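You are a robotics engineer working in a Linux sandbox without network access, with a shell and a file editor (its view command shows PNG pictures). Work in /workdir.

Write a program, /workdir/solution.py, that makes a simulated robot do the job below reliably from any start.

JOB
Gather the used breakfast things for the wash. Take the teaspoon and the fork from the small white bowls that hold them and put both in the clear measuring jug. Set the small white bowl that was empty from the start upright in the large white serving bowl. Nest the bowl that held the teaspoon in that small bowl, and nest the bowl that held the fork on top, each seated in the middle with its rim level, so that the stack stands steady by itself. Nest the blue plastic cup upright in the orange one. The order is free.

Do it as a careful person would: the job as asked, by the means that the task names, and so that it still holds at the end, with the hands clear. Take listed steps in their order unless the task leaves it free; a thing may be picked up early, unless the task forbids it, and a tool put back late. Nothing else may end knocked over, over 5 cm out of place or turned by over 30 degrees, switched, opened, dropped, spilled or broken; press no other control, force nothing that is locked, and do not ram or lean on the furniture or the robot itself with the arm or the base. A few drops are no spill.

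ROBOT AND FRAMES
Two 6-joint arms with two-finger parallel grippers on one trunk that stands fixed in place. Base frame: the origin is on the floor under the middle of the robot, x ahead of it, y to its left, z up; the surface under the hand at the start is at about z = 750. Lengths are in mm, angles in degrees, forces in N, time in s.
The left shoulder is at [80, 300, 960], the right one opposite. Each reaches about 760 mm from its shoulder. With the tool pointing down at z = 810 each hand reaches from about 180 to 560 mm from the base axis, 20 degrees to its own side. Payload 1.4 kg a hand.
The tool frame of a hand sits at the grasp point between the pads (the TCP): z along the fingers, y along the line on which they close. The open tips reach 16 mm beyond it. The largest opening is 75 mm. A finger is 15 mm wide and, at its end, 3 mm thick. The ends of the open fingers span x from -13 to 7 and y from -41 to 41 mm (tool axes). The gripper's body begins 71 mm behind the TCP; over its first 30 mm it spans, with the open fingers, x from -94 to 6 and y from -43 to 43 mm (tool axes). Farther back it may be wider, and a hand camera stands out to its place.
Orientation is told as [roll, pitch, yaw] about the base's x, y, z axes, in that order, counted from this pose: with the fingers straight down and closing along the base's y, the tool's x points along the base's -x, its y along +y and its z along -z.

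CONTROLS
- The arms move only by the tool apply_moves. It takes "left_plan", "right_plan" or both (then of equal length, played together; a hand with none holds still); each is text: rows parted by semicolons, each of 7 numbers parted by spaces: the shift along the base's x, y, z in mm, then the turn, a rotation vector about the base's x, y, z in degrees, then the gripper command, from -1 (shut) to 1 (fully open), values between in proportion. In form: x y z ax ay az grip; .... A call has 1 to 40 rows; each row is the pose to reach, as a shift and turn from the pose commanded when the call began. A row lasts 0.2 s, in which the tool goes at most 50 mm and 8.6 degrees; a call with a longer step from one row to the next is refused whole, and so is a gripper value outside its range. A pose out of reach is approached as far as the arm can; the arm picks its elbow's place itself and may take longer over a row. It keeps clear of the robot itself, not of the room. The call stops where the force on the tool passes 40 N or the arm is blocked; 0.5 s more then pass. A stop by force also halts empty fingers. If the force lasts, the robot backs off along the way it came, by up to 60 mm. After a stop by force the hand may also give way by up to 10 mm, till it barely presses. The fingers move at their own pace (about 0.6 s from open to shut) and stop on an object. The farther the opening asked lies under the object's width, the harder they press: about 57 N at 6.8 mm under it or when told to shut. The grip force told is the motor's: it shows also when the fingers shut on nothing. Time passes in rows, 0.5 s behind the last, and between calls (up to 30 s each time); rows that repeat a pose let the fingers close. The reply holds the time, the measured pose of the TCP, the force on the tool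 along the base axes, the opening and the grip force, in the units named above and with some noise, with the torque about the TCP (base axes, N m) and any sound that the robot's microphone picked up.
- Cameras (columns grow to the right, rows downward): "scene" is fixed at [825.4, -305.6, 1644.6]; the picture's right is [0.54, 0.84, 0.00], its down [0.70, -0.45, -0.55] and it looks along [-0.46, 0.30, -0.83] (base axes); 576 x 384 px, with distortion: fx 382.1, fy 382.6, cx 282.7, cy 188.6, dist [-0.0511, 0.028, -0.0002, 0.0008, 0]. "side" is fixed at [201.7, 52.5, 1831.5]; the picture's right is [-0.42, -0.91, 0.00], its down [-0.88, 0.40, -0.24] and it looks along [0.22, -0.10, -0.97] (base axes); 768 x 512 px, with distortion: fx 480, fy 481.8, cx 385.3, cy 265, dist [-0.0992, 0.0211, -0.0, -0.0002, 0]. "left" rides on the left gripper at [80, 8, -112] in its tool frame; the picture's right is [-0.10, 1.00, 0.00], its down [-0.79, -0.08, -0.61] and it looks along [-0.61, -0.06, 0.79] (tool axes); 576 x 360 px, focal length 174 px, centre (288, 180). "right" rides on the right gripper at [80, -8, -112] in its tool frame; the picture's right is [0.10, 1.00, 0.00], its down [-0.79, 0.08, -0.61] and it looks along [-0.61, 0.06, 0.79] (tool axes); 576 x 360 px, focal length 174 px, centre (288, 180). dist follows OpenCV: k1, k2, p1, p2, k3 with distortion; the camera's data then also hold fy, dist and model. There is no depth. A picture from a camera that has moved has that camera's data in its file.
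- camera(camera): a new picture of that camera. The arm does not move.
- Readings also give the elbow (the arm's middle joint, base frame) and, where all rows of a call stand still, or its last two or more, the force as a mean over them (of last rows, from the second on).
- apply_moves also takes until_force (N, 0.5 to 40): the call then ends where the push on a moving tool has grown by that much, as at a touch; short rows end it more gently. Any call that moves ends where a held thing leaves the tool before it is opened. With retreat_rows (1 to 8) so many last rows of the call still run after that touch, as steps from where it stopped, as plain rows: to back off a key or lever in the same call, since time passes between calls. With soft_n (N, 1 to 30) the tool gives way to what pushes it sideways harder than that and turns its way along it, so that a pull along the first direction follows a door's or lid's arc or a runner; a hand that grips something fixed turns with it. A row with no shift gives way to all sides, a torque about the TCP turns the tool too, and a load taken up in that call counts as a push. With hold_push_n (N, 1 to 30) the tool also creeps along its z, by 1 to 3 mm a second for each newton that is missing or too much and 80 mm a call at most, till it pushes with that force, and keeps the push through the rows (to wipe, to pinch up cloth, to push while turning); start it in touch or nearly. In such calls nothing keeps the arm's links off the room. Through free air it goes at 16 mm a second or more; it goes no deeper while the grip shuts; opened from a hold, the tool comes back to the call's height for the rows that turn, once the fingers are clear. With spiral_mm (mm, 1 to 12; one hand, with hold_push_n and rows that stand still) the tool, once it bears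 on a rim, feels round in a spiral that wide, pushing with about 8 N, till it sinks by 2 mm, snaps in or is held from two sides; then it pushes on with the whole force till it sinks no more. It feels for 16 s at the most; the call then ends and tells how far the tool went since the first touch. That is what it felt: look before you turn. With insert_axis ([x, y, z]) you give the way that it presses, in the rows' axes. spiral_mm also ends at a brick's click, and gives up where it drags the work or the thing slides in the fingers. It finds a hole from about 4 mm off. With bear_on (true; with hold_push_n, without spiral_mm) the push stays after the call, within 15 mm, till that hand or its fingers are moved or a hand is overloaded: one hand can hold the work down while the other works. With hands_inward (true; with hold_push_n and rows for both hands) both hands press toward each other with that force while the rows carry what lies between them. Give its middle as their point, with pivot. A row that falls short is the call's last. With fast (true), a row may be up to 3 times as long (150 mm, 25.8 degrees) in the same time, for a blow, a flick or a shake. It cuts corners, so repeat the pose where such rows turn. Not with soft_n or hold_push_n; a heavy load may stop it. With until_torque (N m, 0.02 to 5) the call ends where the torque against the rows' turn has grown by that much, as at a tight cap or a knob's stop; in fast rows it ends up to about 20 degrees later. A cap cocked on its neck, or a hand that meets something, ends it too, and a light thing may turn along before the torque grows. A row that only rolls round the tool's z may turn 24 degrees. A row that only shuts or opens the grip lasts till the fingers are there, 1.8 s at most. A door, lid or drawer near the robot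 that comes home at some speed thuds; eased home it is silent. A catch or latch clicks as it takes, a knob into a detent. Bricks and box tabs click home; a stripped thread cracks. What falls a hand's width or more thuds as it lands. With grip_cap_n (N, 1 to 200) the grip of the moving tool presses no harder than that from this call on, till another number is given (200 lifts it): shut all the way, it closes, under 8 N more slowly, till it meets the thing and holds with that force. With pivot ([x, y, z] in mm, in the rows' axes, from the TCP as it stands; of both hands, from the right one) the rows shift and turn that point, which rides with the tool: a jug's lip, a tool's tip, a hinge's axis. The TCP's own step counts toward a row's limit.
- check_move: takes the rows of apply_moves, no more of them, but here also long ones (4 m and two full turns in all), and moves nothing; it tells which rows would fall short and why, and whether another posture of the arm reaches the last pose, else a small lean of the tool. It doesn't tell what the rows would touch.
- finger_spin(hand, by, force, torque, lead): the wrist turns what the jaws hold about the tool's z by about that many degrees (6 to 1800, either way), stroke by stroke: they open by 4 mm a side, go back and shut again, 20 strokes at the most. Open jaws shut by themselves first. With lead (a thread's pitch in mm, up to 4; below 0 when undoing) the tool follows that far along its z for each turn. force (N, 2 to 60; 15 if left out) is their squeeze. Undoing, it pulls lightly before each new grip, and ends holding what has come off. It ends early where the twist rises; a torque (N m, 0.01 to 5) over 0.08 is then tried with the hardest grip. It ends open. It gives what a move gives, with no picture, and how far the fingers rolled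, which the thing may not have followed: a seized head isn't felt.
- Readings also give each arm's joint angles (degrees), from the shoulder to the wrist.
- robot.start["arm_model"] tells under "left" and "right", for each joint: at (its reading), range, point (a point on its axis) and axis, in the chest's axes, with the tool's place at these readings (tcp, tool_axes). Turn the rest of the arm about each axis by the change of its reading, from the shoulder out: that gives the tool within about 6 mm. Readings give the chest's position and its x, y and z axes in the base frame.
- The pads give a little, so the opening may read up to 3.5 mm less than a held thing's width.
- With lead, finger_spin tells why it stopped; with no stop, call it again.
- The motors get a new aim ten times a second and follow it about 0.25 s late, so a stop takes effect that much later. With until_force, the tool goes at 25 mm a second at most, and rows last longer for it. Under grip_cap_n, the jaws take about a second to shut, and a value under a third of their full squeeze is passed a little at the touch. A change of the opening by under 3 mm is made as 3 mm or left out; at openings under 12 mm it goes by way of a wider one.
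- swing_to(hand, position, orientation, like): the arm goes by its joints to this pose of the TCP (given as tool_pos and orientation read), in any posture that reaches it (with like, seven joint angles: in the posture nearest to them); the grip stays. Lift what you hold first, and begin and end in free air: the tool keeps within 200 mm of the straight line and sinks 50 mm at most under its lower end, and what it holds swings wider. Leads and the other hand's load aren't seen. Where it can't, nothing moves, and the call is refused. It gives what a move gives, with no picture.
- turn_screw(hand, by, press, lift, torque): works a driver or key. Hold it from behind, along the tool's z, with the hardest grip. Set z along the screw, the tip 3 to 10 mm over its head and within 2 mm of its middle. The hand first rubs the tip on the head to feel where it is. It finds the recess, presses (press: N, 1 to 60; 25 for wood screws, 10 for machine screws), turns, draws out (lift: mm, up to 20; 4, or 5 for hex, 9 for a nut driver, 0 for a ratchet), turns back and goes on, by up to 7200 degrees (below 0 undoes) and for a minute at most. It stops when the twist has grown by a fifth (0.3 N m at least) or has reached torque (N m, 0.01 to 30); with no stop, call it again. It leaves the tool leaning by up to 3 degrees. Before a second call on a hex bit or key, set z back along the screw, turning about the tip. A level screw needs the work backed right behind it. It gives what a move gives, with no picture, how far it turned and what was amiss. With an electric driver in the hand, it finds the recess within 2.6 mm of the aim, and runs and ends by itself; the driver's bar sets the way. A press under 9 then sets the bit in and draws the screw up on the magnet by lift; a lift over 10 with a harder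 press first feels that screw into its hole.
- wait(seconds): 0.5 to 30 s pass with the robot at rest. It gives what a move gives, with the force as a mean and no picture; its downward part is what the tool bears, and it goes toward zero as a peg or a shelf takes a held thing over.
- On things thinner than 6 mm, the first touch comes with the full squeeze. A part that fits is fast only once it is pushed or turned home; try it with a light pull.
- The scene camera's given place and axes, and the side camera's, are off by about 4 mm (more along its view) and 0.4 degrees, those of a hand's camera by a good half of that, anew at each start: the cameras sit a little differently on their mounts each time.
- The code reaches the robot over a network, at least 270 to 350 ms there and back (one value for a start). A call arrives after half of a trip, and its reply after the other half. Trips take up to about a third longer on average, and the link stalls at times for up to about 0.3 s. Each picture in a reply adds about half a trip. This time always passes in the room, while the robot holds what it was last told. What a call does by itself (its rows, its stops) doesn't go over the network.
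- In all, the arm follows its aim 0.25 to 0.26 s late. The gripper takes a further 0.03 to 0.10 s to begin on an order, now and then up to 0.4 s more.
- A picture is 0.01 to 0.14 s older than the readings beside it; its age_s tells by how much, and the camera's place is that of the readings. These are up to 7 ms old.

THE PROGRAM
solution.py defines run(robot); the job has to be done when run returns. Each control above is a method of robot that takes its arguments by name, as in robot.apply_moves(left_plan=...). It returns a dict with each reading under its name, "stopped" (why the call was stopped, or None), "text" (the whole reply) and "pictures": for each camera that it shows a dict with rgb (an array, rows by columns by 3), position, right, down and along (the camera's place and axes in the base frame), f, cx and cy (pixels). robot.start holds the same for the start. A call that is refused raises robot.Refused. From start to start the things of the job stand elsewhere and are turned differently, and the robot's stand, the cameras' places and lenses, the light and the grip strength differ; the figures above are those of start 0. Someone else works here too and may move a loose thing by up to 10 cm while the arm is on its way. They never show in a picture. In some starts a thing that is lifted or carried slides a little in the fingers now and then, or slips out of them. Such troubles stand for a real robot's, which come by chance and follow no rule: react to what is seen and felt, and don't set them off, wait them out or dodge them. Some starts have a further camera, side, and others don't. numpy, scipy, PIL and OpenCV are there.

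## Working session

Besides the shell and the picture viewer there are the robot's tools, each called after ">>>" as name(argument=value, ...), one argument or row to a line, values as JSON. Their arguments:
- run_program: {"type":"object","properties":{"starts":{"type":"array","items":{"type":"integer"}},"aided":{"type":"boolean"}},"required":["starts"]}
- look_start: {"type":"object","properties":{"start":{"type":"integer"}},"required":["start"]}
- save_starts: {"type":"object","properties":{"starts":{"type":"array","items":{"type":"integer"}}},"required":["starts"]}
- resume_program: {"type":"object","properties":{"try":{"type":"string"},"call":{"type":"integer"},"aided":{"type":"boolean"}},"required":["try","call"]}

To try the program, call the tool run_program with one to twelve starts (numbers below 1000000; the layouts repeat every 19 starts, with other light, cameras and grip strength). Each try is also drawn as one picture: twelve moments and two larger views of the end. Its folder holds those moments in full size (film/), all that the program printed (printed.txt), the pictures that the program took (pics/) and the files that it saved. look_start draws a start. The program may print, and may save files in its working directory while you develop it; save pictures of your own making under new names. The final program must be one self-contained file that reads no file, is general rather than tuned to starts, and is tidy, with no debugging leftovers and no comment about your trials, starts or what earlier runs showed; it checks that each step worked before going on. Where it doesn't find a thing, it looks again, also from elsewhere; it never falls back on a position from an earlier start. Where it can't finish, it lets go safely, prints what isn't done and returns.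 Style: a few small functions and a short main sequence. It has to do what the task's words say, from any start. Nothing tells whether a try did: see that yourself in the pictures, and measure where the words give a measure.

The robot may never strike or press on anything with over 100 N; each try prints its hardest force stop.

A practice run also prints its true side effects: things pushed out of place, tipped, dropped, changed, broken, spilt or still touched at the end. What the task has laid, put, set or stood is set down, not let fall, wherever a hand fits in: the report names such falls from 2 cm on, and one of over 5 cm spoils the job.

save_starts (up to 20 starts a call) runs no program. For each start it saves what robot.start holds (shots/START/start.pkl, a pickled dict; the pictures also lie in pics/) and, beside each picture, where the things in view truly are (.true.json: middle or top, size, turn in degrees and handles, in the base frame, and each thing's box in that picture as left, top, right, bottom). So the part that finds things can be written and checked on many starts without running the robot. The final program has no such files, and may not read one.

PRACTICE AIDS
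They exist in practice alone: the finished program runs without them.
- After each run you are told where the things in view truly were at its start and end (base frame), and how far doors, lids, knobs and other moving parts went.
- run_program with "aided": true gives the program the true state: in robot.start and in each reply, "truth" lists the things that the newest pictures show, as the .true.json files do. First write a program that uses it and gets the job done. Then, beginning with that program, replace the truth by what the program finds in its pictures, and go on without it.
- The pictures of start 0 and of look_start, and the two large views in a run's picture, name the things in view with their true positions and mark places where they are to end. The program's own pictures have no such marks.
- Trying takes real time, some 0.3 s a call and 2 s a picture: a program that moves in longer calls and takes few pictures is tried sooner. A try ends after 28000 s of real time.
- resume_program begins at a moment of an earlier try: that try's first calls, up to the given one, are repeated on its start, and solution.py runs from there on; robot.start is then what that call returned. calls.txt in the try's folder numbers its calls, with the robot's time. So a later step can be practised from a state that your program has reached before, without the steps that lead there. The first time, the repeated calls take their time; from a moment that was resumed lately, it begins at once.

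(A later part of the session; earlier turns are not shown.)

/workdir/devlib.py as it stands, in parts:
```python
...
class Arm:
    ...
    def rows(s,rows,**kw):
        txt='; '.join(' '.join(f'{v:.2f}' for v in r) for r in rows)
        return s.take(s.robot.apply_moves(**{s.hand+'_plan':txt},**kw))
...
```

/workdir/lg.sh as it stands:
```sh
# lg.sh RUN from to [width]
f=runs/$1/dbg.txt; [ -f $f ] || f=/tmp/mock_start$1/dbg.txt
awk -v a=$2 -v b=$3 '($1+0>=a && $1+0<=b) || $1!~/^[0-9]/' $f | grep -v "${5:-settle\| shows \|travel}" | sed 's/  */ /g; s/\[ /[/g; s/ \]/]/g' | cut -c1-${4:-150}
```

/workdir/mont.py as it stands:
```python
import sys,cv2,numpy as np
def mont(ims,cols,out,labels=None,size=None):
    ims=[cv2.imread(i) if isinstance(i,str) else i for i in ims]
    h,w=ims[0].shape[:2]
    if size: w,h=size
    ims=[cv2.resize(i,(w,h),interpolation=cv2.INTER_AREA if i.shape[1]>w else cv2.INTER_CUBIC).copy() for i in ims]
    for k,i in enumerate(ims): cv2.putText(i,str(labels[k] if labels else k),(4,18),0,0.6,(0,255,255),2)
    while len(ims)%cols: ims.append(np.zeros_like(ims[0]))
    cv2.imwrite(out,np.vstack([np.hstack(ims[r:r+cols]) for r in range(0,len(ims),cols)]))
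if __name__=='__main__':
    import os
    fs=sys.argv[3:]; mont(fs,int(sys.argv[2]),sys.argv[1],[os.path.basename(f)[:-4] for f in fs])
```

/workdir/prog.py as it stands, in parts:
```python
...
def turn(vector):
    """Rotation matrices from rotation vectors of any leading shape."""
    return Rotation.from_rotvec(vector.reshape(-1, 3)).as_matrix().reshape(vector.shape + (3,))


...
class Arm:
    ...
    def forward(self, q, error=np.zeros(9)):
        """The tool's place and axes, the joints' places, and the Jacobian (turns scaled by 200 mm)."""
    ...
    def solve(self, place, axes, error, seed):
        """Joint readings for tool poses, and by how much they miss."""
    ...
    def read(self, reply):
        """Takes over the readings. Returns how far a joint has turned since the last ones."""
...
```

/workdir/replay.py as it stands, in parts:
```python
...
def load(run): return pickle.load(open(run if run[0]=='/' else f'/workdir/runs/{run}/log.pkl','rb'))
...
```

```bash
cd /workdir; sed -n 790,1144p prog.py
```

```text
    """Goes to a pose by the way that keeps the hand and its load clear of the things."""
    start, start_axes = arm.pose()
    points = arm.skin(arm.opening)
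    if arm.load:
        points = np.vstack([points, (arm.load.surface(12) - start) @ start_axes])
    share = np.linspace(0, 1, 25)[1:, None]
    seeds = arm.q + share * (arm.solve(place, axes, arm.error, arm.zero)[0] - arm.q)
    detours = box([0, -50, -100, -160], [0], [0, 40, 80, 130])
    paths = start + share * (place - start) + np.minimum(1, 4 * np.minimum(share, 1 - share)) * detours[:, None]
    postures, miss = arm.solve(paths, arm.forward(seeds, arm.error)[1], arm.error, seeds)
    swept = placed(points, *arm.forward(postures[:, 1:-2], arm.error)[:2])
    gap = np.minimum(world.gaps(swept).min(0), swept[..., 2].min(-1) - TABLE - 70)
    wanted = 15 + 30 * np.minimum(1, 5 * np.minimum(share, 1 - share))[1:-2, 0]
    cost = np.maximum(wanted - gap, 0).max(1) + miss.max(1) + length(detours) / 25
    trace("travel", detours[cost.argmin()], gap[cost.argmin()].min(), miss[cost.argmin()].max())
    arm.follow(postures[cost.argmin()])


def park(world, arm):
    """Takes the hand up and aside, from where its camera overlooks the table."""
    side = np.sign(arm.pivots[0, 1])
    place = np.array([280, 350 * side, 1060])
    if length(arm.pose()[0] - place) > 40:
        travel(world, arm, place, about(UP, -25 * side) @ about(Y, -28) @ TOOL_DOWN)


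def withdraw(world):
    employ(world, None)
    return True


def employ(world, arm):
    for other in world.arms:
        if other is not arm:
            park(world, other)


def look_closely(world, point, swing=0):
    """A picture of that place from the nearer hand: as near and as steep as it gets while it stays above all things."""
    arm = min((arm for arm in world.arms if not arm.load), key=lambda arm: length(point - arm.pivots[0]))
    tilt, distance = grid(np.arange(5, 61, 5), np.arange(220, 421, 20))
    axes = about(UP, np.degrees(np.arctan2(*(point - arm.pivots[0])[1::-1])) + swing) @ about(Y, -tilt) @ TOOL_DOWN
    places = np.r_[point[:2], TABLE + 60] + apply(axes, np.outer(distance, [0.21, 0, -0.98]) - HAND_CAMERA)
    lowest = placed(arm.skin(arm.opening), places, axes)[..., 2].min(1)
    best = (distance / 8 + tilt / 3 + np.maximum(ABOVE_ALL - lowest, 0) + 2 * np.maximum(8 - arm.slack(places, axes), 0)).argmin()
    trace("closely", tilt[best], distance[best])
    employ(world, arm)
    travel(world, arm, places[best], axes[best])
    return world.look(arm)[0]


def look_twice(world, point):
    return [look_closely(world, point, swing) for swing in (-20, 20)]


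# Finding

def locate_vessel(world, vessel, views):
    """Finds a vessel on the table. A new place counts once a close look confirms it."""
    for spot in LOOKOUTS:
        share, centre = find_vessel(world, vessel, views)
        trace("found", vessel.name, share, centre, vessel.centre)
        if share > LEAST_SHARE[vessel.colour]:
            spot, shift = centre, centre - vessel.centre
            for inner in world.vessels + world.cutlery:
                if vessel in inner.containers():
                    world.lay(inner, inner.centre + shift, inner.axes, ANYHOW)
            world.lay(vessel, centre, np.eye(3), ON_TABLE)
        views = [*views, look_closely(world, spot)]
        if spot is centre and world.shows(views[-1:], vessel):
            return
        vessel.lost = True


def find_lying(world, utensil, views, near, spread, count):
    """Like find_utensil, for a utensil at rest with either face up."""
    found = find_utensil(world, utensil, views, lying, near, spread, count)
    utensil.turn_over()
    over = find_utensil(world, utensil, views, lying, near, spread, count)
    trace("faces", utensil.name, *found[:2], *over[:2])
    if over[0] > found[0] + 0.02:
        return over
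    utensil.turn_over()
    return found


def locate_utensil(world, utensil):
    """Looks for a utensil in the jug if it was last over it, then round its last place, then farther off."""
    last, jug, share = utensil.midpoint(), world.jug, 0
    if length((last - jug.centre)[:2]) < 80:
        share, *in_jug = find_utensil(world, utensil, look_twice(world, jug.centre), leaning, [*jug.centre[:2], 0], [42, 42, 180], 6000)
        trace("in jug", utensil.name, share, in_jug[0])
    for spot in [last, *sorted(TILES, key=lambda tile: length((tile - last)[:2]))[:6]] * int(share < LEAST_SHARE["steel"]):
        for spread, count in (([110, 110, 180], 12000), ([20, 20, 180], 4000)):
            match, centre, axes = find_lying(world, utensil, look_twice(world, spot), [*spot[:2], 0], spread, count)
            spot = centre + axes @ utensil.middle
        if match > 0.33:
            utensil.lay(centre, axes)
            utensil.inside = next((v for v in world.bowls if length((spot - v.centre)[:2]) < v.radii[0]), None)
            return
    if share > 0.2:
        utensil.lay(*in_jug)
        utensil.inside = jug


def track_utensil(world, utensil, views):
    """Follows a utensil that lies near where it is thought to be."""
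    near = [*utensil.midpoint()[:2], np.degrees(np.arctan2(*utensil.axes[1::-1, 0]))]
    share, centre, axes = find_utensil(world, utensil, views, lying, near, [30, 30, 25])
    trace("track", utensil.name, share, centre, centre - utensil.centre, np.degrees(np.arcsin(axes[2, 0])))
    utensil.lost = share < LEAST_SHARE["steel"]
    if not utensil.lost:
        utensil.lay(centre, axes)


def track_swing(world, utensil, views):
    """Notes it when a held utensil has clearly swung between the pads. The holding hand's picture counts threefold."""
    views = views + 2 * [view for view in views if view.mount is utensil.arm]
    share, centre, axes = find_utensil(world, utensil, views, dangling, [0, 0, 0], [15, 15, 50])
    swing = np.degrees(length(axes[:, 0] - utensil.axes[:, 0]))
    trace("swing", utensil.name, share, swing)
    if share > LEAST_SHARE["steel"] and swing > 11:
        utensil.lay(centre, axes, utensil.arm)


def review(world):
    """Looks over the whole table and finds every vessel that stands on it."""
    withdraw(world)
    if not world.standing():
        views = [world.picture(stand) for stand in world.stands]
        for vessel in [world.serving, *world.bowls]:
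            world.lay(vessel, find_vessel(world, vessel, views)[1], np.eye(3), ON_TABLE)
    views = world.look(*world.stands, *world.arms)
    for vessel in world.vessels:
        if not vessel.arm and not vessel.inside and (vessel.lost or not world.shows(views, vessel)):
            locate_vessel(world, vessel, views)


def survey(world):
    """Finds all things, and orders the bowls: the empty one, the teaspoon's, the fork's."""
    review(world)
    found = {}
    for bowl in sorted(world.bowls, key=lambda bowl: -bowl.centre[1]):
        views = look_twice(world, bowl.centre)
        if bowl.lost or not all(world.shows([view], bowl) for view in views):
            raise Trouble("a small bowl is not where it was")
        for utensil in world.cutlery:
            found[utensil, bowl] = find_utensil(world, utensil, views, lying, [*bowl.centre[:2], 0], [15, 15, 180], 3000)
            trace("cutlery", utensil.name, *found[utensil, bowl][:2])
    world.bowls = max(permutations(world.bowls), key=lambda order: sum(found[pair][0] for pair in zip(world.cutlery, order[1:])))
    for utensil, bowl in zip(world.cutlery, world.bowls[1:]):
        utensil.lay(*found[utensil, bowl][1:])
        utensil.inside, utensil.lost = bowl, found[utensil, bowl][0] < LEAST_SHARE["steel"]
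    for bowl, name, seat in zip(world.bowls, ("empty bowl", "teaspoon's bowl", "fork's bowl"), (-24, 25, 25)):
        bowl.name, bowl.seat = name, seat
    return True


# Taking and putting

def tool_pose(hold, centre, axes):
    return centre + apply(axes, hold[0]), axes @ hold[1]


def way_out(axes):
    """The steepest way up between the pads."""
    return unit(UP - axes[..., 2, 1, None] * axes[..., 1])


def rate(world, arm, thing, places, axes, ways, opening):
    """How easily and how freely the hand gets to these poses along these ways."""
    slack = np.minimum(arm.slack(places, axes), arm.slack(places + ways, axes))
    score, near = np.minimum(slack, 16) + 2 * np.minimum(slack - 3, 0) - 300, slack > -12
    points = placed(arm.skin(opening), places[near], axes[near])
    points = np.concatenate([points + rise * unit(ways[near])[:, None] for rise in (0, 35)], 1)
    floor = TABLE + 80 * ramp(length(points[..., :2] - places[near][:, None, :2]), 50, 130)
    gaps = np.vstack([world.gaps(points, thing), (points[..., 2] - floor).min(1)[None] / 3 + 6])
    score[near] += 300 - (np.maximum(16 - gaps, 0) + 3 * np.maximum(4 - gaps, 0)).sum(0)
    return score


def rate_seats(world, arm, thing, target, holds):
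    offsets, seat_axes, ways, awkward = thing.seats(target, arm)
    places, axes = tool_pose(holds, target.centre + offsets, seat_axes)
    for other in world.cutlery:
        if other.inside is target and other is not thing and isinstance(thing, Utensil):
            swept = placed(thing.spine, target.centre + offsets + np.multiply.outer([0, 0.2, 0.4, 0.6], ways), seat_axes)
            awkward = awkward + 2 * np.maximum(12 - other.distance(swept).min((0, 2)), 0)
    return rate(world, arm, thing, places, axes, ways + 0 * places, thing.open_to_leave) - awkward


def choose_grip(world, thing, target):
    """The arm, the hold and the side that do best both for taking a thing and for leaving it in the target."""
    (sides, side_awkward), options, best = thing.sides(), [], (-200,)
    for *hold, awkward in zip(*thing.grips()):
        places, axes = tool_pose(hold, thing.centre, thing.axes @ sides)
        for arm in world.arms:
            scores = rate(world, arm, thing, places, axes, 80 * way_out(axes), thing.open_to_take) - side_awkward
            options.append((scores.max() - awkward, arm, hold, sides[scores.argmax()]))
    for score, arm, hold, side in sorted(options, key=lambda option: -option[0]):
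        if score > -90 and score + 20 > best[0]:
            best = max(best, (score + rate_seats(world, arm, thing, target, hold).max(), arm, hold, side), key=lambda option: option[0])
    if len(best) == 1:
        raise Trouble(f"the {thing.name} is out of reach")
    trace("grip", best[1].name, best[0], best[2][0], np.degrees(np.arcsin(best[2][1][0, 2])))
    return best[1:]


def take(world, thing, target):
    arm, hold, side = choose_grip(world, thing, target)
    employ(world, arm)
    planned, axes = tool_pose(hold, thing.centre, thing.axes @ side)
    arm.grip, views = thing.open_to_take, []
    travel(world, arm, planned + 80 * way_out(axes), axes)
    for gap in (45, 18, 0, 0, 0):
        views += world.look(arm)
        if isinstance(thing, Utensil) and views[-1].good:
            track_utensil(world, thing, [view for view in views if view.good][-2:])
        place, axes = tool_pose(hold, thing.centre, thing.axes @ side)
        vessel = thing if isinstance(thing, Vessel) else thing.inside
        if thing.lost or length(place - planned) > 25 or vessel and not world.shows(views[-1:], vessel):
            raise Trouble(f"the {thing.name} is not where it was")
        place[2] += max(0, world.ground(place + 16 * axes[:, 2]) - 3 - (place + 16 * axes[:, 2])[2]) * isinstance(thing, Utensil)
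        if length(arm.pose()[0] - place) < 3.5:
            break
        arm.line(place + gap * way_out(axes), axes)
    trace("at", arm.pose()[0] - place)
    if length(arm.pose()[0] - place) > 10:
        raise Trouble(f"the hand does not get to the {thing.name}")
    arm.jaws(0)
    place, axes = arm.pose()
    world.lay(thing, place - axes @ hold[1].T @ hold[0], axes @ hold[1].T, ANYHOW, arm)
    thing.inside, thing.home = None, (thing.centre, thing.axes)
    arm.line(place + 45 * UP)
    if isinstance(thing, Vessel):
        world.look(arm, *world.stands)
    arm.line(arm.pose()[0] + 40 * UP)


def put(world, thing, target):
    arm = thing.arm
    offsets, seat_axes, ways, _ = thing.seats(target, arm)
    scores = rate_seats(world, arm, thing, target, thing.hold()) - 2 * length(turn_between(thing.axes, seat_axes))
    best = scores.argmax()
    trace("seat", best, scores[best])
    if scores[best] < -150:
        raise Trouble(f"the {target.name} is out of reach")

    def goal(gap):
        return tool_pose(thing.hold(), target.centre + offsets[best] + gap * ways[best] / ways[best, 2], seat_axes[best])
    employ(world, arm)
    travel(world, arm, *goal(ways[best, 2]))
    views = world.look(*world.stands, *world.arms)
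    if not world.shows(views, [target, *target.containers()][-1]):
        raise Trouble(f"the {target.name} is not where it was")
    if isinstance(thing, Utensil):
        track_swing(world, thing, views)
    thing.inside = target
    for gap in thing.stages(ways[best, 2]):
        for _ in range(3):
            arm.line(*goal(gap), pace=0.35)
            world.shows(world.look(arm, *world.stands), [target, *target.containers()][-1])
            miss = arm.pose()[0] - goal(gap)[0]
            trace("off", gap, miss, np.degrees(thing.axes[:2, 2]))
            if length(miss[:2]) < thing.leeway and miss[2] < 14 or gap < 5:
                break
        if miss[2] > 14:
            break
    if gap + miss[2] > thing.highest_release:
        raise Trouble(f"the {thing.name} does not go down into the {target.name}")
    let_go(world, thing)
    if isinstance(thing, Vessel):
        world.look(arm, *world.stands)
        trace("end", thing.centre - target.centre, np.degrees(thing.axes[:2, 2]))


def put_back(world, thing):
    """Sets a thing down where it was taken."""
    if thing.arm:
        place, axes = tool_pose(thing.hold(), *thing.home)
        travel(world, thing.arm, place + 80 * UP, axes)
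        for gap in (25, 0):
            thing.arm.line(place + gap * UP, axes, pace=0.35)
        let_go(world, thing)
    return True


def let_go(world, thing):
    arm = thing.arm
    arm.unload()
    world.lay(thing, thing.centre, thing.axes, ANYHOW)
    thing.lost = isinstance(thing, Utensil)
    arm.jaws(thing.open_to_leave)
    place, axes = arm.pose()
    arm.line(place + 35 * way_out(axes))
    arm.line(arm.pose()[0] + 55 * UP)


def back_off(world):
    """Lifts the hands, and what they hold, clear of all things."""
    for arm in world.arms:
        with suppress(Trouble, world.robot.Refused):
            arm.grip = arm.grip if arm.load else max(arm.grip, 20)
            place, axes = arm.pose()
            lowest = arm.load.surface()[:, 2].min() if arm.load else place[2] - 20
            if arm.load:
                arm.load.inside = None
            if lowest < TABLE + 160:
                arm.line(place + 35 * (UP if arm.load else way_out(axes)))
                arm.line(arm.pose()[0] + (TABLE + 160 - lowest - 20) * UP)


def bring(world, thing, target):
    """Tells whether a thing is seen to be well in place in the target, and takes it there if it is not."""
    review(world)
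    if thing.lost and isinstance(thing, Utensil):
        locate_utensil(world, thing)
    for part in (thing, target):
        if part.lost:
            raise Trouble(f"the {part.name} is not to be seen")
    trace("state", thing.name, thing.centre - target.centre, np.degrees(thing.axes[:2, 2]))
    if thing.inside is target and thing.seated(target):
        return True
    if not thing.arm:
        take(world, thing, target)
    put(world, thing, target)


def persist(world, step, *things):
    """Repeats a step till it reports success. After a trouble the hands back off first."""
    for _ in range(7):
        try:
            if step(world, *things):
                return True
        except (Trouble, world.robot.Refused) as trouble:
            trace("TROUBLE", trouble)
            back_off(world)
    return False


def run(robot):
    world = World(robot)
    if not persist(world, survey):
        print("Nothing is done: the small bowls were not found.")
        return
    (teaspoon, fork), (empty, second, third), done = world.cutlery, world.bowls, []
    for thing, target, *needs in [(fork, world.jug), (teaspoon, world.jug), (empty, world.serving), (second, empty, teaspoon, empty),
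                                  (third, second, fork, second), (world.blue, world.orange)]:
        trace("STEP", thing.name)
        if all(need in done for need in needs) and persist(world, bring, thing, target):
            done.append(thing)
        else:
            persist(world, put_back, thing)
            print(f"Not done: the {thing.name} into the {target.name}.")
    persist(world, withdraw)
```

```bash
cd /workdir; cat mv.py; cat lc.sh; ls runs | tail -8; python3 mv.py runs/024_start3 135 170 2>&1 | cut -c1-260 | head -70
```

```text
import sys,replay as R,numpy as np
L=R.load(sys.argv[1])
for c,k,r in L['moves']:
    if int(sys.argv[2])<=c<=int(sys.argv[3]):
        a=[x for x in k if x.endswith('_plan')][0][:-5]; rows=k[a+'_plan'].split(';')
        f=lambda v,n=0:' '.join(f'{float(x):.{n}f}' for x in v)
        print(c,a[0],len(rows),'cmd',f(rows[-1].split()[:6],1),'| p',f(r[a+'_tool_pos']),'| q',f(np.delete(r[a+'_joint angles'],2),1),'| F',f(r[a+'_ft_force']),(r['stopped'] or '')[:30])
# lc.sh RUN from to [maxchars] [extra exclude]: compact log
./lg.sh $1 $2 $3 170 "settle\| shows \|travel\|closely\|state\|STEP\|look sc\|moving${5:+\|$5}" | sed 's/ d \[[^]]*\]//; s/ s[ci] [0-9.]*//g; s/look \([a-z]\)[a-z]* \[[^]]*\]/\1/; s/ teaspoon / /; s/track fork/track/; s/\(off [0-9.-]* \[[^]]*\]\) \[.*/\1/; s/\([0-9][0-9][0-9]\)\.[0-9]*/\1/g; s/  */ /g; s/TROUBLE the/!!/' | grep -v "^[0-9]* [lr] o [0-9.]* [0-9.]*$" | tr '\n' ';' | cut -c1-${4:-1800}; echo
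023_start16
023_start17
024_start13
024_start17
024_start2
024_start3
024_start7
024_start9
Traceback (most recent call last):
  File "/workdir/mv.py", line 2, in <module>
    L=R.load(sys.argv[1])
  File "/workdir/replay.py", line 5, in load
    def load(run): return pickle.load(open(run if run[0]=='/' else f'/workdir/runs/{run}/log.pkl','rb'))
                                      ~~~~^^^^^^^^^^^^^^^^^^^^^^^^^^^^^^^^^^^^^^^^^^^^^^^^^^^^^^^^^^^^^
FileNotFoundError: [Errno 2] No such file or directory: '/workdir/runs/runs/024_start3/log.pkl'
```

```bash
cd /workdir; python3 mv.py 024_start3 100 165 2>&1 | cut -c1-200 | head -70; ./lc.sh 024_start3 95 170 2500
```

```text
101 r 3 cmd -0.0 -0.8 -29.1 1.0 -0.1 -1.0 | p 378 -307 792 | q 12.1 22.5 127.6 27.1 100.6 -94.2 | F -1 -1 8 
102 r 1 cmd 0.0 0.0 0.0 0.0 0.0 0.0 | p 378 -307 792 | q 12.1 22.5 127.6 27.1 100.6 -94.2 | F -1 -2 8 
104 r 3 cmd -1.7 9.4 -26.8 -1.3 -0.1 1.4 | p 379 -304 767 | q 14.2 28.0 128.8 20.6 103.7 -92.9 | F 0 -3 8 
105 r 1 cmd 0.0 0.0 0.0 0.0 0.0 0.0 | p 379 -304 767 | q 14.2 28.0 128.8 20.6 103.8 -92.9 | F -0 -1 9 
107 r 3 cmd -0.5 7.9 5.1 5.5 1.0 1.0 | p 379 -304 767 | q 12.5 27.1 128.6 21.5 100.4 -95.6 | F 2 -1 2 
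108 r 1 cmd 0.0 0.0 0.0 0.0 0.0 0.0 | p 379 -304 767 | q 12.5 27.1 128.6 21.6 100.1 -95.6 | F -0 -2 2 
110 r 1 cmd -1.4 9.8 -1.5 1.0 -0.6 -0.2 | p 378 -300 767 | q 13.1 26.8 129.0 20.9 100.0 -94.2 | F 0 -6 5 
111 r 1 cmd 0.0 0.0 0.0 0.0 0.0 0.0 | p 378 -300 767 | q 13.1 26.8 129.0 20.9 100.0 -94.2 | F 1 -6 4 
112 r 2 cmd 0.0 0.0 0.0 0.0 0.0 0.0 | p 374 -299 767 | q 13.7 26.8 129.2 21.7 100.2 -93.9 | F -0 -3 5 
113 r 4 cmd 2.6 0.6 48.8 0.0 -0.2 0.0 | p 371 -278 800 | q 14.5 19.9 127.0 30.8 94.3 -93.8 | F -0 -2 -3 
114 r 1 cmd 0.0 0.0 0.0 0.0 0.0 0.0 | p 371 -278 800 | q 14.5 19.9 127.0 30.8 94.3 -93.8 | F -0 -1 -3 
115 r 4 cmd -1.8 -0.4 42.1 0.0 -0.1 0.0 | p 369 -278 842 | q 14.5 13.5 123.5 40.7 94.3 -93.8 | F -1 -1 -3 
116 r 1 cmd 0.0 0.0 0.0 0.0 0.0 0.0 | p 369 -278 842 | q 14.6 13.5 123.5 40.7 94.3 -93.8 | F -0 -1 -2 
117 r 23 cmd 211.7 268.6 215.0 79.4 -31.9 -69.0 | p 582 -14 1055 | q 30.5 24.3 87.4 -5.0 97.2 2.6 | F -4 -2 -1 
118 r 1 cmd 0.0 0.0 0.0 0.0 0.0 0.0 | p 582 -14 1055 | q 30.5 24.3 87.4 -5.0 97.2 2.6 | F -4 -2 -1 
123 r 4 cmd -4.9 -13.3 3.3 1.0 6.0 1.8 | p 578 -20 1058 | q 28.8 24.4 82.6 4.5 92.8 4.8 | F -7 -3 -4 
124 r 1 cmd 0.0 0.0 0.0 0.0 0.0 0.0 | p 578 -20 1058 | q 28.8 24.4 82.6 4.4 92.8 4.8 | F -4 -1 -3 
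128 r 4 cmd -4.3 23.7 -18.2 0.6 -1.6 4.1 | p 574 0 1049 | q 30.1 25.3 85.3 -1.4 90.6 4.4 | F -2 -2 2 
129 r 1 cmd 0.0 0.0 0.0 0.0 0.0 0.0 | p 574 0 1048 | q 30.1 25.3 85.3 -1.4 90.6 4.4 | F -1 -0 1 
133 r 6 cmd 3.1 -34.5 41.4 -0.4 0.5 -5.0 | p 575 -30 1073 | q 28.0 22.6 81.9 6.7 92.3 4.8 | F 5 3 -1 
134 r 1 cmd 0.0 0.0 0.0 0.0 0.0 0.0 | p 576 -30 1073 | q 27.9 22.6 81.8 6.7 92.4 4.8 | F 0 0 -2 
138 r 18 cmd -317.8 -295.2 8.7 -13.5 31.9 -0.1 | p 258 -329 1093 | q -22.3 -25.8 100.2 80.0 64.4 -36.2 | F 0 2 -4 
139 r 1 cmd 0.0 0.0 0.0 0.0 0.0 0.0 | p 258 -329 1094 | q -22.3 -25.8 100.2 80.0 64.4 -36.2 | F -0 0 -2 
144 r 3 cmd 24.7 -32.5 -60.5 -5.0 10.0 2.6 | p 284 -359 1039 | q -21.6 -15.7 104.6 74.6 70.7 -41.3 | F 1 -0 2 
145 r 1 cmd 0.0 0.0 0.0 0.0 0.0 0.0 | p 284 -359 1039 | q -21.6 -15.6 104.5 74.6 70.7 -41.3 | F -2 0 -0 
146 l 19 cmd 102.2 -453.0 -124.0 3.7 4.2 -26.8 | p 381 -98 954 | q 51.2 44.5 49.3 62.1 90.3 1.4 | F -6 8 -3 
147 l 1 cmd 0.0 0.0 0.0 0.0 0.0 0.0 | p 381 -99 954 | q 51.2 44.5 49.3 62.1 90.3 1.4 | F -4 6 -3 
149 l 19 cmd -98.8 454.0 114.8 -4.3 -3.2 26.6 | p 279 358 1063 | q -22.8 -18.3 101.4 77.0 69.1 -42.2 | F -1 -3 -4 
150 l 1 cmd 0.0 0.0 0.0 0.0 0.0 0.0 | p 279 358 1063 | q -22.7 -18.3 101.4 77.0 69.1 -42.1 | F -1 -1 -2 
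151 r 20 cmd 319.2 363.0 37.2 20.1 -45.7 -0.7 | p 601 1 1068 | q 30.2 29.4 76.9 0.4 95.1 3.5 | F -6 -5 -1 
152 r 1 cmd 0.0 0.0 0.0 0.0 0.0 0.0 | p 601 1 1068 | q 30.2 29.4 76.9 0.4 95.1 3.5 | F -5 -4 -2 
157 r 8 cmd -41.7 -38.3 -39.1 -1.9 10.7 1.1 | p 562 -32 1027 | q 27.6 23.0 87.4 6.1 89.8 5.3 | F 5 4 0 
158 r 1 cmd 0.0 0.0 0.0 0.0 0.0 0.0 | p 562 -33 1027 | q 27.6 23.0 87.4 6.1 89.8 5.3 | F 4 2 0 
162 r 9 cmd 33.8 36.3 61.8 3.7 -13.4 1.1 | p 596 0 1094 | q 29.4 26.6 78.0 -1.4 91.6 3.3 | F 2 1 2 
163 r 1 cmd 0.0 0.0 0.0 0.0 0.0 0.0 | p 597 0 1095 | q 29.4 26.6 78.0 -1.7 91.6 3.3 | F -1 -2 1 
97 track 0.55 [379 -301 754] [0.7 -1. -0.5] 1.24;100 track 0.56 [380 -301 755] [0.6 0. 0.5] 0.79;103 T cerea[399,-170,787] y-79 t6 z746;103 track 0.57 [379 -298 753] [-1.2 3.6 -1.5] 2.7;106 T cerea[398,-162,797] y-76 t32 z720;106 track 0.55 [379 -296 754] [-0.4 1.6 0.9] 0.52;109 T cerea[400,-158,796] y-78 t28 z725;109 track 0.59 [379 -297 755] [0.3 -0.5 0.7] 0.97;111 at [2.9 -3.1 1.7];116 seat 316 0.48;119 T fork[587,-22,1005] y-128 t81 z906 cerea[402,-132,784] y-81 t0 z750;122 swing fork 0.37 8.0;125 T fork[577,-25,1008] y-148 t76 z911;126 T fork[577,-25,1009] y-148 t76 z911;127 off 144 [0.3 -8.9 2.3];130 T fork[577,-6,999] y-146 t78 z901;132 off 144 [-2.6 11.8 -7.8];135 T fork[576,-35,1023] y-150 t76 z925;136 T fork[576,-35,1023] y-150 t77 z925;137 off 144 [-1.6 -18.6 16.5];137 !! fork does not go down into the jug;140 T fork[235,-336,1057] y-157 t45 z981;143 found fork's bowl 0.77 [402 -132 817] [399 -176 817];148 T fork[255,-370,1008] y-154 t35 z943;148 seat 316 2.6;153 T fork[606,-6,1018] y-136 t82 z919;156 swing fork 0.39 1.13;159 T fork[558,-38,978] y-154 t72 z882;161 off 144 [-16.7 -17.6 -28.2];164 T fork[604,-4,1045] y-131 t85 z946;166 off 144 [19.3 15.6 39.4];169 T fork[551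,-37,972] y-156 t70 z876;
```

```bash
cd /workdir; cat > an29.py <<'E'
# integrate the rows: true commanded pose against readings
import sys,pickle,numpy as np,prog as P
from scipy.spatial.transform import Rotation as Ro
np.set_printoptions(precision=1,suppress=True,linewidth=200)
class Rb: pass
def track(run):
    L=pickle.load(open(f'runs/{run}/log.pkl','rb')); rb=Rb(); rb.start=L['start']
    arms={n:P.Arm(rb,n) for n in('left','right')}; cmd={n:a.forward(a.q)[:2] for n,a in arms.items()}; out=[]
    for c,k,r in L['moves']:
        n=[x for x in k if x.endswith('_plan')][0][:-5]; a=arms[n]; rows=np.array([x.split() for x in k[n+'_plan'].split(';')],float)
        a.read(r); p,ax=cmd[n]; p=p+rows[-1,:3]; ax=P.turn(np.radians(rows[-1,3:6]))@ax
        if r['stopped']: p,ax=a.forward(a.q)[:2]
        cmd[n]=p,ax; aim=a.solve(p,ax,np.zeros(9),a.q)[0]
        out.append((c,n,len(rows),np.abs(rows[-1,:6]).max(),np.degrees(aim-a.q),p-a.forward(a.q)[0],a.opening,r['stopped'],np.degrees(a.q)))
    return out
if __name__=='__main__':
  a,b=map(int,sys.argv[2:4])
  for c,n,nr,mx,dq,dp,o,st,q in track(sys.argv[1]):
    if a<=c<=b and mx==0: print(c,n[0],dq,dp,round(o),(st or '')[:20])
E
OMP_NUM_THREADS=1 python3 an29.py 024_start3 0 175; echo;  OMP_NUM_THREADS=1 python3 an29.py 022_start9 0 700 | awk 'NR%4==0'
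```

```text
2 l [-0.4 -0.2 -0.6  0.5 -0.8 -0.5] [-0.2 -0.5  3.6] 75 
4 r [-0.4 -0.1 -0.7  0.6 -0.5 -0.5] [-0.4 -0.5  3.7] 75 
12 r [ 0.   0.8 -0.6  0.4  0.1 -0. ] [ 0.4 -0.1 -3.5] 75 
15 r [ 0.   1.  -1.5  0.4 -0.2  0.2] [ 3.3  1.3 -1.3] 75 
18 r [ 0.4  0.7  0.7 -0.5  0.2  0.3] [-2.   2.8 -9.5] 75 
21 r [-0.1 -0.5 -0.3  0.2 -0.5 -0.2] [-0.5  1.2  3.2] 75 
23 l [ 0.   0.3 -0.3  0.3  0.3 -0.1] [ 0.1  0.7 -0.4] 75 
26 l [-0.2 -0.6  0.2 -0.   0.4  0.3] [-0.3  2.   2.6] 75 
29 l [ 0.1  0.4 -0.   0.  -0.2 -0.7] [-0.6 -1.1 -2.3] 75 
32 l [-0.2 -0.6  0.2 -0.1  0.5  0.2] [1.4 2.3 3.5] 75 
35 l [-0.6  0.1 -1.   0.7 -0.3 -0.7] [-0.2  1.6  4.5] 75 
37 r [-0.1  0.7 -0.7  0.5  0.1 -0.1] [ 1.  -0.8 -1.5] 75 
40 r [ 0.2 -0.8  0.5 -0.2 -0.3 -0.3] [-2.   1.7  3. ] 75 
43 r [-0.8 -0.8  0.4  0.5 -0.8 -0.8] [-4.1  0.3  0.9] 75 
49 r [ 0.3  0.2 -0.3 -0.   0.3 -0.3] [0.9 2.  0.2] 26 
52 r [-0.   1.  -0.2  0.   0.2  0.1] [-0.1 -0.9 -4.6] 26 
55 r [-0.1  0.5  0.5 -0.5 -0.4 -0.4] [-1.5 -1.  -5.5] 26 
58 r [-0.2  0.7  0.2 -0.5 -0.5 -0.3] [-1.  -0.9 -5.8] 26 
60 r [-0.2  0.6  0.3 -0.5 -0.4 -0.4] [-0.8 -0.7 -5.4] 9 
62 r [ 0.  -0.9 -0.6  0.4 -0.1 -0.2] [2.4 2.1 7.7] 9 
64 r [ 0.  -1.1 -0.5  0.6 -0.1 -0.2] [0.7 0.9 8.8] 9 
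66 r [-0.1 -0.6  0.4 -0.4 -0.1 -0.2] [-0.  -0.4  1.3] 9 
68 r [ 0.6  1.6  0.5 -2.  -3.8  0.4] [ -2.9  12.7 -13.7] 9 
69 r [ 0.6  1.6  0.5 -1.6 -2.5  0.3] [ -3.7   9.1 -11.9] 22 
71 r [ 0.2 -0.4 -0.1 -0.2 -0.5  0.1] [2.3 3.3 1.8] 22 
72 r [ 0.3 -0.4 -0.2 -0.1 -0.2  0.3] [2.  2.7 2.4] 0 
74 r [ 0.2 -1.  -0.5  0.7 -0.2 -0.1] [2.1 2.  6. ] 20 
76 r [-0.  -0.6 -0.8  0.4 -0.2 -0.2] [2.3 1.2 6.2] 20 
78 r [ 0.2 -0.2 -0.6  0.4  0.   0.6] [-0.6  1.4  3.1] 20 
84 r [ 0.1  0.7 -0.9  0.5  0.3  0.3] [ 2.  -0.4 -0.2] 20 
87 r [-0.  -1.1  0.7 -0.2 -0.4 -0.5] [-1.7  0.8  3.4] 20 
90 r [-0.1 -0.7  0.5 -0.3  0.1  0.5] [-0.8 -0.7  2.1] 20 
93 r [ 0.3 -1.   0.4 -0.2 -0.4 -0.4] [-0.6  2.6  4.1] 20 
96 r [ 0.3  0.3  0.1  0.3  0.2 -0.2] [-2.   0.6 -1.5] 26 
99 r [ 0.4  0.3  0.4 -0.3  0.5  0.6] [-2.6  0.3 -2.4] 26 
102 r [ 0.1  1.9  0.5 -1.7 -1.5 -0.1] [ -3.4   3.9 -12.8] 26 
105 r [ 0.5  1.7  0.4 -1.2 -3.3 -0.4] [ -5.8  10.6 -13.8] 26 
108 r [ 0.8  0.2  0.7 -0.5 -5.2  0.1] [-6.8 17.7 -8.9] 26 
111 r [ 1.6  0.3  0.9 -1.1 -5.9  0.3] [ -7.5  24.  -10.5] 26 
112 r [ 1.   0.3  0.7 -1.9 -6.1 -0. ] [ -2.7  22.7 -10.1] 9 
114 r [ 0.3 -1.1 -0.2  0.3 -0.2 -0.1] [2.7 2.8 5.7] 9 
116 r [ 0.1 -1.  -0.2  0.1 -0.2 -0.1] [2.5 2.  5.4] 9 
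118 r [ 0.6  0.4 -1.1 -0.6  0.5  0.3] [1.5 6.8 7.6] 9 
124 r [-0.2 -0.4 -0.3 -0.2 -0.5  0.4] [ 0.8 -0.3  7.7] 9 
129 r [ 0.1  0.2  0.4 -1.  -0.5 -0.3] [-0.1  2.7 -1. ] 9 
134 r [-0.1 -0.6 -1.3  0.3  0.2  0.1] [ 1.5 -0.9 15.9] 9 
139 r [ 0.4  0.3 -1.   0.4 -0.4  0.2] [1.3 2.3 4.1] 9 
145 r [ 0.3  0.3  0.1 -0.2  0.4 -0. ] [ 0.9 -0.2 -1.6] 9 
147 l [ 0.2 -0.1  1.1 -0.7  0.1 -0.3] [-1.7  0.1 -4.2] 75 
150 l [ 0.2  0.2 -0.4  0.2 -0.5  0.1] [ 1.2 -2.   1.5] 75 
152 r [-0.1  0.4 -0.9 -0.8 -0.7  0. ] [2.9 3.2 6.2] 9 
158 r [-0.2 -0.9  0.   0.  -0.2  0.1] [-0.5 -1.7  8.1] 9 
163 r [ 0.2 -0.3  0.7 -1.2  0.1 -0.5] [-0.9  1.7  1.7] 9 
168 r [-0.2 -1.   0.2  0.  -0.3  0.4] [-1.3 -1.1  7.8] 9 
173 r [ 0.3  0.4  0.2 -1.   0.2 -0.1] [ 0.5  2.6 -1.8] 9 

15 r [ 0.   0.4  0.3 -0.5 -0.   0.1] [ 1.1  0.5 -4.7] 75 
26 l [-0.3 -0.8  0.4 -0.2  0.3  0.3] [-0.3  2.5  3.5] 75 
37 r [0.  0.5 0.  0.2 0.3 0.2] [-0.4 -0.8 -3.4] 75 
50 r [-0.1  0.6 -0.4 -0.5  0.3 -0.7] [ 3.3  1.1 -1.9] 26 
61 r [-0.3  0.3  0.4 -0.3 -0.5 -0.5] [-0.9 -2.5 -4.5] 9 
73 r [-0.1 -1.1 -0.1 -0.6  0.4 -0.1] [ 1.4 -2.4 14.6] 9 
93 r [-0.   0.7  0.3 -1.4 -0.   0. ] [ 1.3  0.9 -5.1] 9 
103 r [ 0.1 -1.  -0.6  0.6  0.1  0.1] [-1.1  0.5 13. ] 19 
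117 l [-0.2 -0.2 -0.7  0.4 -0.4 -0.2] [-0.2 -0.3  4.1] 75 
132 l [-0.2  1.4  0.8 -1.  -0.  -0.3] [ -4.3   1.9 -11.9] 26 
141 l [-0.1 -0.8 -0.5  0.4  0.1 -0.1] [ 3.2 -0.3  7.3] 8 
156 l [-0.1 -1.1  0.6 -0.9 -0.4 -0.4] [0.4 0.7 9.3] 8 
176 l [-0.   0.7  0.8  0.6  0.3  0.2] [ -6.    3.8 -14.5] 8 
183 l [ 0.  -0.2 -0.7  0.4 -0.4 -0.3] [ 0.1 -1.3  4.3] 20 
201 l [ 0.3  0.1  0.4 -0.2 -0.2  0.6] [-0.4 -3.  -1.7] 36 
212 l [ 0.1  0.4  0.2 -0.4 -0.   0.1] [-0.3 -1.  -3.2] 4 
227 l [-0.  -2.4 -0.8 -2.6 -1.6  0.6] [14.5 -2.9 30.5] 4 
247 l [ 0.1  0.9  0.  -0.1  0.3 -0.1] [-2.1 -0.5 -8.5] 4 
257 l [-0.4 -0.2  0.1  0.7 -0.6 -0.4] [-3.  -0.8 -0.1] 16 
276 l [ 0.4  0.7  0.2 -0.5  0.   0.4] [-2.1 -2.2 -4.7] 36 
287 l [-0.  -0.6 -1.5 -2.1 -0.9  1.1] [14.9 -1.  17.1] 3 
308 l [ 0.2 -0.5 -0.3 -3.2 -1.6  0. ] [15.4 -4.6 11.7] 3 
318 l [ 0.1 -0.6  0.4 -0.  -0.2 -0. ] [-0.9 -1.4  3.4] 15 
339 l [ 0.2  0.7  0.4 -0.9 -0.3  0.3] [-2.3 -1.8 -6.8] 36 
351 l [ 0.1 -1.9 -2.2 -1.5 -0.6  0.3] [ 11.8 -14.5  29.9] 4 
369 l [-0.1 -0.7 -0.  -3.1 -1.5  0.3] [13.6 -2.3 11.3] 4 
382 l [-0.1 -1.1 -0.3  0.4 -0.1 -0.2] [ 0.1  1.  10.7] 15 
402 r [ 0.2  0.7 -0.1  0.1 -0.4 -0.3] [-1.   2.8 -5.9] 36 
412 r [ 0.  -0.8 -1.1  0.4 -0.1  0. ] [ 4.7 -0.5 12.7] 6 
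430 r [ 0.2  0.6 -0.6 -0.3  0.5  0.3] [ 2.5  1.8 -0.3] 6 
450 r [ 0.2  0.8  0.1 -0.2 -0.3  0.2] [-0.9  3.6 -8.9] 6 
460 r [-0.3 -0.4  0.6  0.2 -0.7 -0.6] [-2.2  1.2 -1.4] 15 
```

```bash
cd /workdir; cat > an30.py <<'E'
import glob,os,numpy as np,an29
np.set_printoptions(precision=2,suppress=True,linewidth=200)
G={'open':[],'utensil':[],'bowl':[],'cup':[]}
for d in sorted(glob.glob('runs/02[23]_start*'))[:8]:
    run=os.path.basename(d); T=an29.track(run)
    st=[t[0] for t in T if t[7]]
    for c,n,nr,mx,dq,dp,o,s,q in T:
        if mx==0 and nr==1:
            G['open' if o>60 else 'utensil' if 7<o<10 else 'bowl' if 2.5<o<4.8 else 'cup' if 4.8<=o<6.5 else 'open' if 0 else 'x'] .append(dq) if (o>60 or 7<o<10 or 2.5<o<6.5) else 0
    print(run,'stops',st,'last',T[-1][4])
for k,v in G.items():
    v=np.array(v); print(k,len(v)); 
    for p in(1,10,50,90,99): print('  ',p,np.percentile(v,p,0))
E
OMP_NUM_THREADS=1 python3 an30.py; for s in 13 3 7 9 2; do grep -h STOP runs/024_start$s/dbg.txt | cut -c1-200; done
```

```text
022_start10 stops [] last [-0.41 -0.17  0.2   0.75 -0.62 -0.61]
022_start3 stops [] last [-0.55 -0.18  0.48  0.26 -0.57 -0.6 ]
022_start6 stops [] last [ 0.03 -0.07  0.3   0.44 -0.47 -0.04]
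022_start7 stops [] last [-0.4  -0.56 -0.07  0.09 -0.44 -0.61]
022_start8 stops [] last [-0.9   0.12 -0.33  0.92 -0.49 -0.91]
022_start9 stops [] last [-0.33 -0.41  0.6   0.15 -0.68 -0.62]
023_start11 stops [] last [-0.17  0.09  0.28 -0.02 -0.39 -0.22]
023_start12 stops [] last [-0.21 -0.48 -0.34  0.16 -0.29 -0.15]
open 123
   1 [-0.8  -1.13 -1.66 -0.86 -0.7  -0.78]
   10 [-0.47 -0.77 -0.98 -0.35 -0.57 -0.57]
   50 [-0.01 -0.1  -0.29  0.28 -0.19 -0.12]
   90 [0.22 0.83 0.5  0.66 0.38 0.35]
   99 [0.44 1.25 0.78 1.   0.56 0.55]
utensil 110
   1 [-0.42 -1.32 -1.16 -1.66 -0.6  -0.57]
   10 [-0.24 -1.08 -0.55 -1.3  -0.4  -0.38]
   50 [-0.07  0.27  0.01 -0.56 -0.04  0.01]
   90 [0.2  0.71 0.75 0.42 0.4  0.34]
   99 [0.34 1.04 1.01 0.77 0.57 0.58]
bowl 241
   1 [-0.36 -2.79 -2.51 -3.5  -2.99 -1.01]
   10 [-0.22 -2.3  -1.48 -3.14 -2.21 -0.49]
   50 [ 0.01 -0.73 -0.49 -1.68 -0.67  0.22]
   90 [0.24 0.71 0.39 0.08 0.45 0.77]
   99 [0.41 1.21 0.98 1.72 0.9  1.14]
cup 36
   1 [-0.34 -1.77 -1.27 -1.45 -0.59 -0.56]
   10 [-0.18 -1.41 -0.6  -1.27 -0.42 -0.38]
   50 [ 0.01  0.36  0.19 -0.69  0.14 -0.05]
   90 [0.28 0.96 0.83 0.02 0.47 0.35]
   99 [0.42 1.13 1.02 0.59 0.56 0.64]
97 STOP stopped in row 5 (right hand): the force on the tool passed its limit at 40 N (the readings are from after the stop); the commanded pose is now the me
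116 STOP stopped in row 2 (right hand): the force on the tool passed its limit at 43 N (the readings are from after the stop); the commanded pose is now the me
135 STOP stopped in row 4 (right hand): the force on the tool passed its limit at 44 N (the readings are from after the stop); the commanded pose is now the me
224 STOP stopped in row 5 (left hand): the held thing left the tool; the commanded pose is now the measured one
```

```bash
cd /workdir; grep -rh "out of reach" runs/*/dbg.txt runs/*/printed.txt 2>/dev/null | cut -c1-300 | sort | uniq -c | sort -rn | head -8; ./lc.sh 024_start13 60 140 3000; python3 mv.py 024_start13 88 100 | cut -c1-170
```

```text
      3     raise Trouble(reply["stopped"] or "out of reach")
      2 118 TROUBLE the fork is out of reach
      2 115 TROUBLE the fork is out of reach
      2 112 TROUBLE the fork is out of reach
      2 109 TROUBLE the fork is out of reach
      2 104 TROUBLE the fork is out of reach
      1 calls 201 BAD 0 stops 0 | 128  teaspoon is not in the fingers 157  teaspoon is not where it was 178  teaspoon is not where it was 193  teaspoon is out of reach 198  teaspoon is out of reach 201  teaspoon is out of reach
      1 99 TEXT right hand out of reach, approached as far as the arm can: row 6 (row 6: joint 3 at its end (1 is at the shoulder); short by 16.0 mm and 1.0 degrees)
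65 SABOTAGE fork 60 -20 35 0;69 !! fork is not in the fingers;76 T fork[447,-302,761] y-101 t0 z750;84 faces fork 0.39 [457 -259 752] 0.38 [456 -261 752];90 faces fork 0.37 [456 -259 753] 0.35 [455 -259 750];90 grip right -190 [43. 0. 4.] -12.0;93 T plast[509,-265,800] y46 t0 z750;93 track 0.45 [454 -255 754] [-2.2 3.9 0.9] 3.5;96 track 0.43 [454 -255 754] [0.1 -0.6 0.3] 3.4;97 STOP stopped in row 5 (right hand): the force on the tool passed its limit at 40 N (the readings are from after the stop); the commanded pose is now the me;97 TROUBLE stopped in row 5 (right hand): the force on the tool passed its limit at 40 N (the readings are from after the stop); the commanded pose is now the measured on;104 T plast[510,-264,800] y46 t0 z750;106 grip right -189 [43. 0. 4.] -12.0;109 T plast[512,-264,800] y48 t0 z750;109 track 0.43 [457 -258 755] [2.2 -3. 1.] 1.79;112 track 0.43 [456 -260 755] [-0.7 -1.7 -0.2] 1.79;115 T plast[514,-263,800] y49 t0 z749;115 look ri BAD [457 -305 826] o 25.2 0.43;116 STOP stopped in row 2 (right hand): the force on the tool passed its limit at 43 N (the readings are from after the stop); the commanded pose is now the me;116 TROUBLE stopped in row 2 (right hand): the force on the tool passed its limit at 43 N (the readings are from after the stop); the commanded pose is now the measured o;123 T plast[515,-262,800] y49 t0 z750;125 grip right -176 [43. 0. 4.] -12.0;128 track 0.43 [456 -262 754] [-0.3 -1.5 -0.2] 1.83;131 track 0.42 [456 -262 755] [0. -0.1 0.2] 1.84;134 T plast[516,-261,800] y49 t0 z750;134 track 0.40 [456 -261 755] [-0. 0.6 0.4] 1.44;135 STOP stopped in row 4 (right hand): the force on the tool passed its limit at 44 N (the readings are from after the stop); the commanded pose is now the me;135 TROUBLE stopped in row 4 (right hand):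 the force on the tool passed its limit at 44 N (the readings are from after the stop); the commanded pose is now the measured o;

88 r 8 cmd -2.2 14.5 8.3 -0.5 -2.0 40.6 | p 461 -301 961 | q 0.6 32.3 66.5 74.0 86.6 -19.6 | F 8 -2 2 
89 r 1 cmd 0.0 0.0 0.0 0.0 0.0 0.0 | p 461 -301 961 | q 0.6 32.1 66.7 73.9 86.6 -19.6 | F 4 -1 1 
91 r 20 cmd 3.5 -6.0 -124.1 8.1 2.9 58.2 | p 463 -305 851 | q -0.3 39.7 79.7 65.4 76.5 -79.1 | F -8 0 3 
92 r 1 cmd 0.0 0.0 0.0 0.0 0.0 0.0 | p 463 -305 851 | q -0.3 39.7 79.7 65.4 76.5 -79.1 | F -5 0 2 
94 r 4 cmd -5.1 6.8 -42.2 -2.4 1.3 2.6 | p 462 -306 843 | q 0.9 39.9 81.2 63.6 79.3 -79.4 | F -3 -2 17 
95 r 1 cmd 0.0 0.0 0.0 0.0 0.0 0.0 | p 462 -306 843 | q 0.9 39.9 81.2 63.6 79.3 -79.4 | F -1 -2 18 
97 r 5 cmd -6.8 10.3 -58.9 1.9 0.9 -0.4 | p 453 -308 843 | q 0.8 39.2 82.8 63.9 80.1 -78.0 | F -1 -1 2 stopped in row 5 (right hand):
98 r 4 cmd 7.9 -4.2 41.8 -0.3 -1.0 0.1 | p 468 -309 872 | q 0.5 39.1 75.9 69.1 79.7 -78.5 | F -7 1 -2 
99 r 1 cmd 0.0 0.0 0.0 0.0 0.0 0.0 | p 468 -309 872 | q 0.5 39.1 75.8 69.1 79.7 -78.5 | F -2 1 -1 
100 r 5 cmd -2.4 -0.0 62.7 -0.0 1.3 -0.0 | p 466 -309 937 | q 0.5 38.1 62.7 84.0 79.6 -78.6 | F -10 2 -3 
```

```bash
cd /workdir; grep -rh -A3 "hand out of reach" runs/*/dbg.txt | cut -c1-400 | head; ls runs/024_start13; cat replay.py | head -60; python3 - <<'E'
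import json
t=json.load(open('shots/13/pics/000_scene.true.json')) if __import__('os').path.exists('shots/13/pics/000_scene.true.json') else None
import glob; print(glob.glob('shots/13/*'),glob.glob('shots/13/pics/*'))
E
```

```text
20 TEXT left hand out of reach, approached as far as the arm can: row 1 (row 1: the arm can't take that pose from this posture; short by 18.0 mm and 5.0 degrees)
21       T teasp[520,-28,1013] y175 t63 z946
21    look l [ 537.2  -29.  1053.4] d [-2.  -0.6 -1.3] open 7.9 n 246
23       T teasp[570,-36,960] y146 t70 z891
--
19 TEXT right hand out of reach, approached as far as the arm can: row 17 (row 17: the arm is stretched; short by 14.0 mm and 2.0 degrees)
20       T teasp[660,-78,943] y-150 t98 z880
20    look r [ 687.9  -65.7 1027.9] d [-2.9  6.4 -3.4] open 1.8 n 17
22       T teasp[690,-87,937] y-152 t96 z872
--
calls.txt
dbg.txt
film
film.png
log.pkl
pics
printed.txt
solution.py
# offline helpers on logged runs (020 on)
import pickle,cv2,numpy as np,prog as P
from mont import mont
np.set_printoptions(precision=1,suppress=True,linewidth=220,legacy='1.25')
def load(run): return pickle.load(open(run if run[0]=='/' else f'/workdir/runs/{run}/log.pkl','rb'))
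class Fake:
    def __init__(s,L):
        s.start=dict(L['start']); s.start['pictures']={k:v for k,v in s.start['pictures'].items() if L['side'] or k!='side'}; s.pics={}
    def camera(s,camera): return {'pictures':s.pics}
def world(L,it,when='after'):
    w=P.World(Fake(L)); S=it[when]; T=w.vessels+w.cutlery; w.cov=S['cov'].astype(float)
    for a,(q,o,seen) in zip(w.arms,S['arms']): a.q,a.opening,a.seen_at=q,o,seen
    for t,(laid,arm,inside,seat,lost) in zip(T,S['things']):
        t.laid,t.arm,t.inside,t.lost=laid,None if arm is None else w.arms[arm],None if inside is None else T[inside],lost
        if t.arm: t.arm.load=t
        if seat is not None: t.seat=seat
    w.adopt(S['state'].copy(),[]); views=[]
    for v in it['views']:
        w.robot.pics={v['cam']:dict(v['pic'],rgb=cv2.imdecode(v['pic']['rgb'],1))}
        views.append(w.picture(next(m for m in w.stands+w.arms if m.name==v['cam'])))
    return w,views
def draw(w,v,k=2,mask=False):
    im=np.uint8(np.clip(v.rgb[...,::-1],0,255))
    if mask: im[v.clear<.5]//=2
    im=cv2.resize(im,None,fx=k,fy=k,interpolation=cv2.INTER_CUBIC)
    for t in w.vessels+w.cutlery:
        if t.lost: continue
        pts=t.surface() if t in w.cutlery else np.vstack([t.surface(24)[:24],P.outline(v,t,24)[0]])
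        for p in (v.project(pts)+.5)*k-.5:
            if abs(p).max()<4000: cv2.circle(im,tuple(np.int32(p.round())),2,(255,0,255) if t in w.vessels else (0,0,255) if t.name=='fork' else (0,255,0),-1)
    return im
if __name__=='__main__':
    # replay.py RUN out cols call[:cam] ...
    import sys
    L=load(sys.argv[1]); ims=[]; lab=[]
    for c in sys.argv[4:]:
        n,_,cam=c.partition(':'); it=min(L['items'],key=lambda it:abs(it['call']-int(n))); w,views=world(L,it)
        for v in views:
            if v.mount.name.startswith(cam) and (cam or v is views[0]): ims.append(draw(w,v)); lab.append(f"{it['call']} {v.mount.name}")
    cols=int(sys.argv[3]); W=min(1000,1500//cols); mont(ims,cols,sys.argv[2],lab,(W,W*360//576))
['shots/13/start.pkl', 'shots/13/pics'] ['shots/13/pics/000_scene.png', 'shots/13/pics/000_left.json', 'shots/13/pics/000_left.png', 'shots/13/pics/000_side.true.json', 'shots/13/pics/000_scene.json', 'shots/13/pics/000_scene.true.json', 'shots/13/pics/000_right.true.json', 'shots/13/pics/000_right.png', 'shots/13/pics/000_left.true.json', 'shots/13/pics/000_side.json', 'shots/13/pics/000_right.json', 'shots/13/pics/000_side.png']
```

```bash
cd /workdir; OMP_NUM_THREADS=1 python3 replay.py 024_start13 viz/a.png 2 90 93 96 104:scene; cat runs/024_start13/printed.txt | tail -5
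```

```text
Not done: the fork into the jug.
Not done: the fork's bowl into the teaspoon's bowl.
calls 435 BAD 1 stops 3 | 69  fork is not in the fingers 97 TROUBLE stopped in row 5 (right hand): the fo 116 TROUBLE stopped in row 2 (right hand): the f 135 TROUBLE stopped in row 4 (right hand): the f 165  hand does not get to the fork 197  hand does not get to the fork 312  hand do
```

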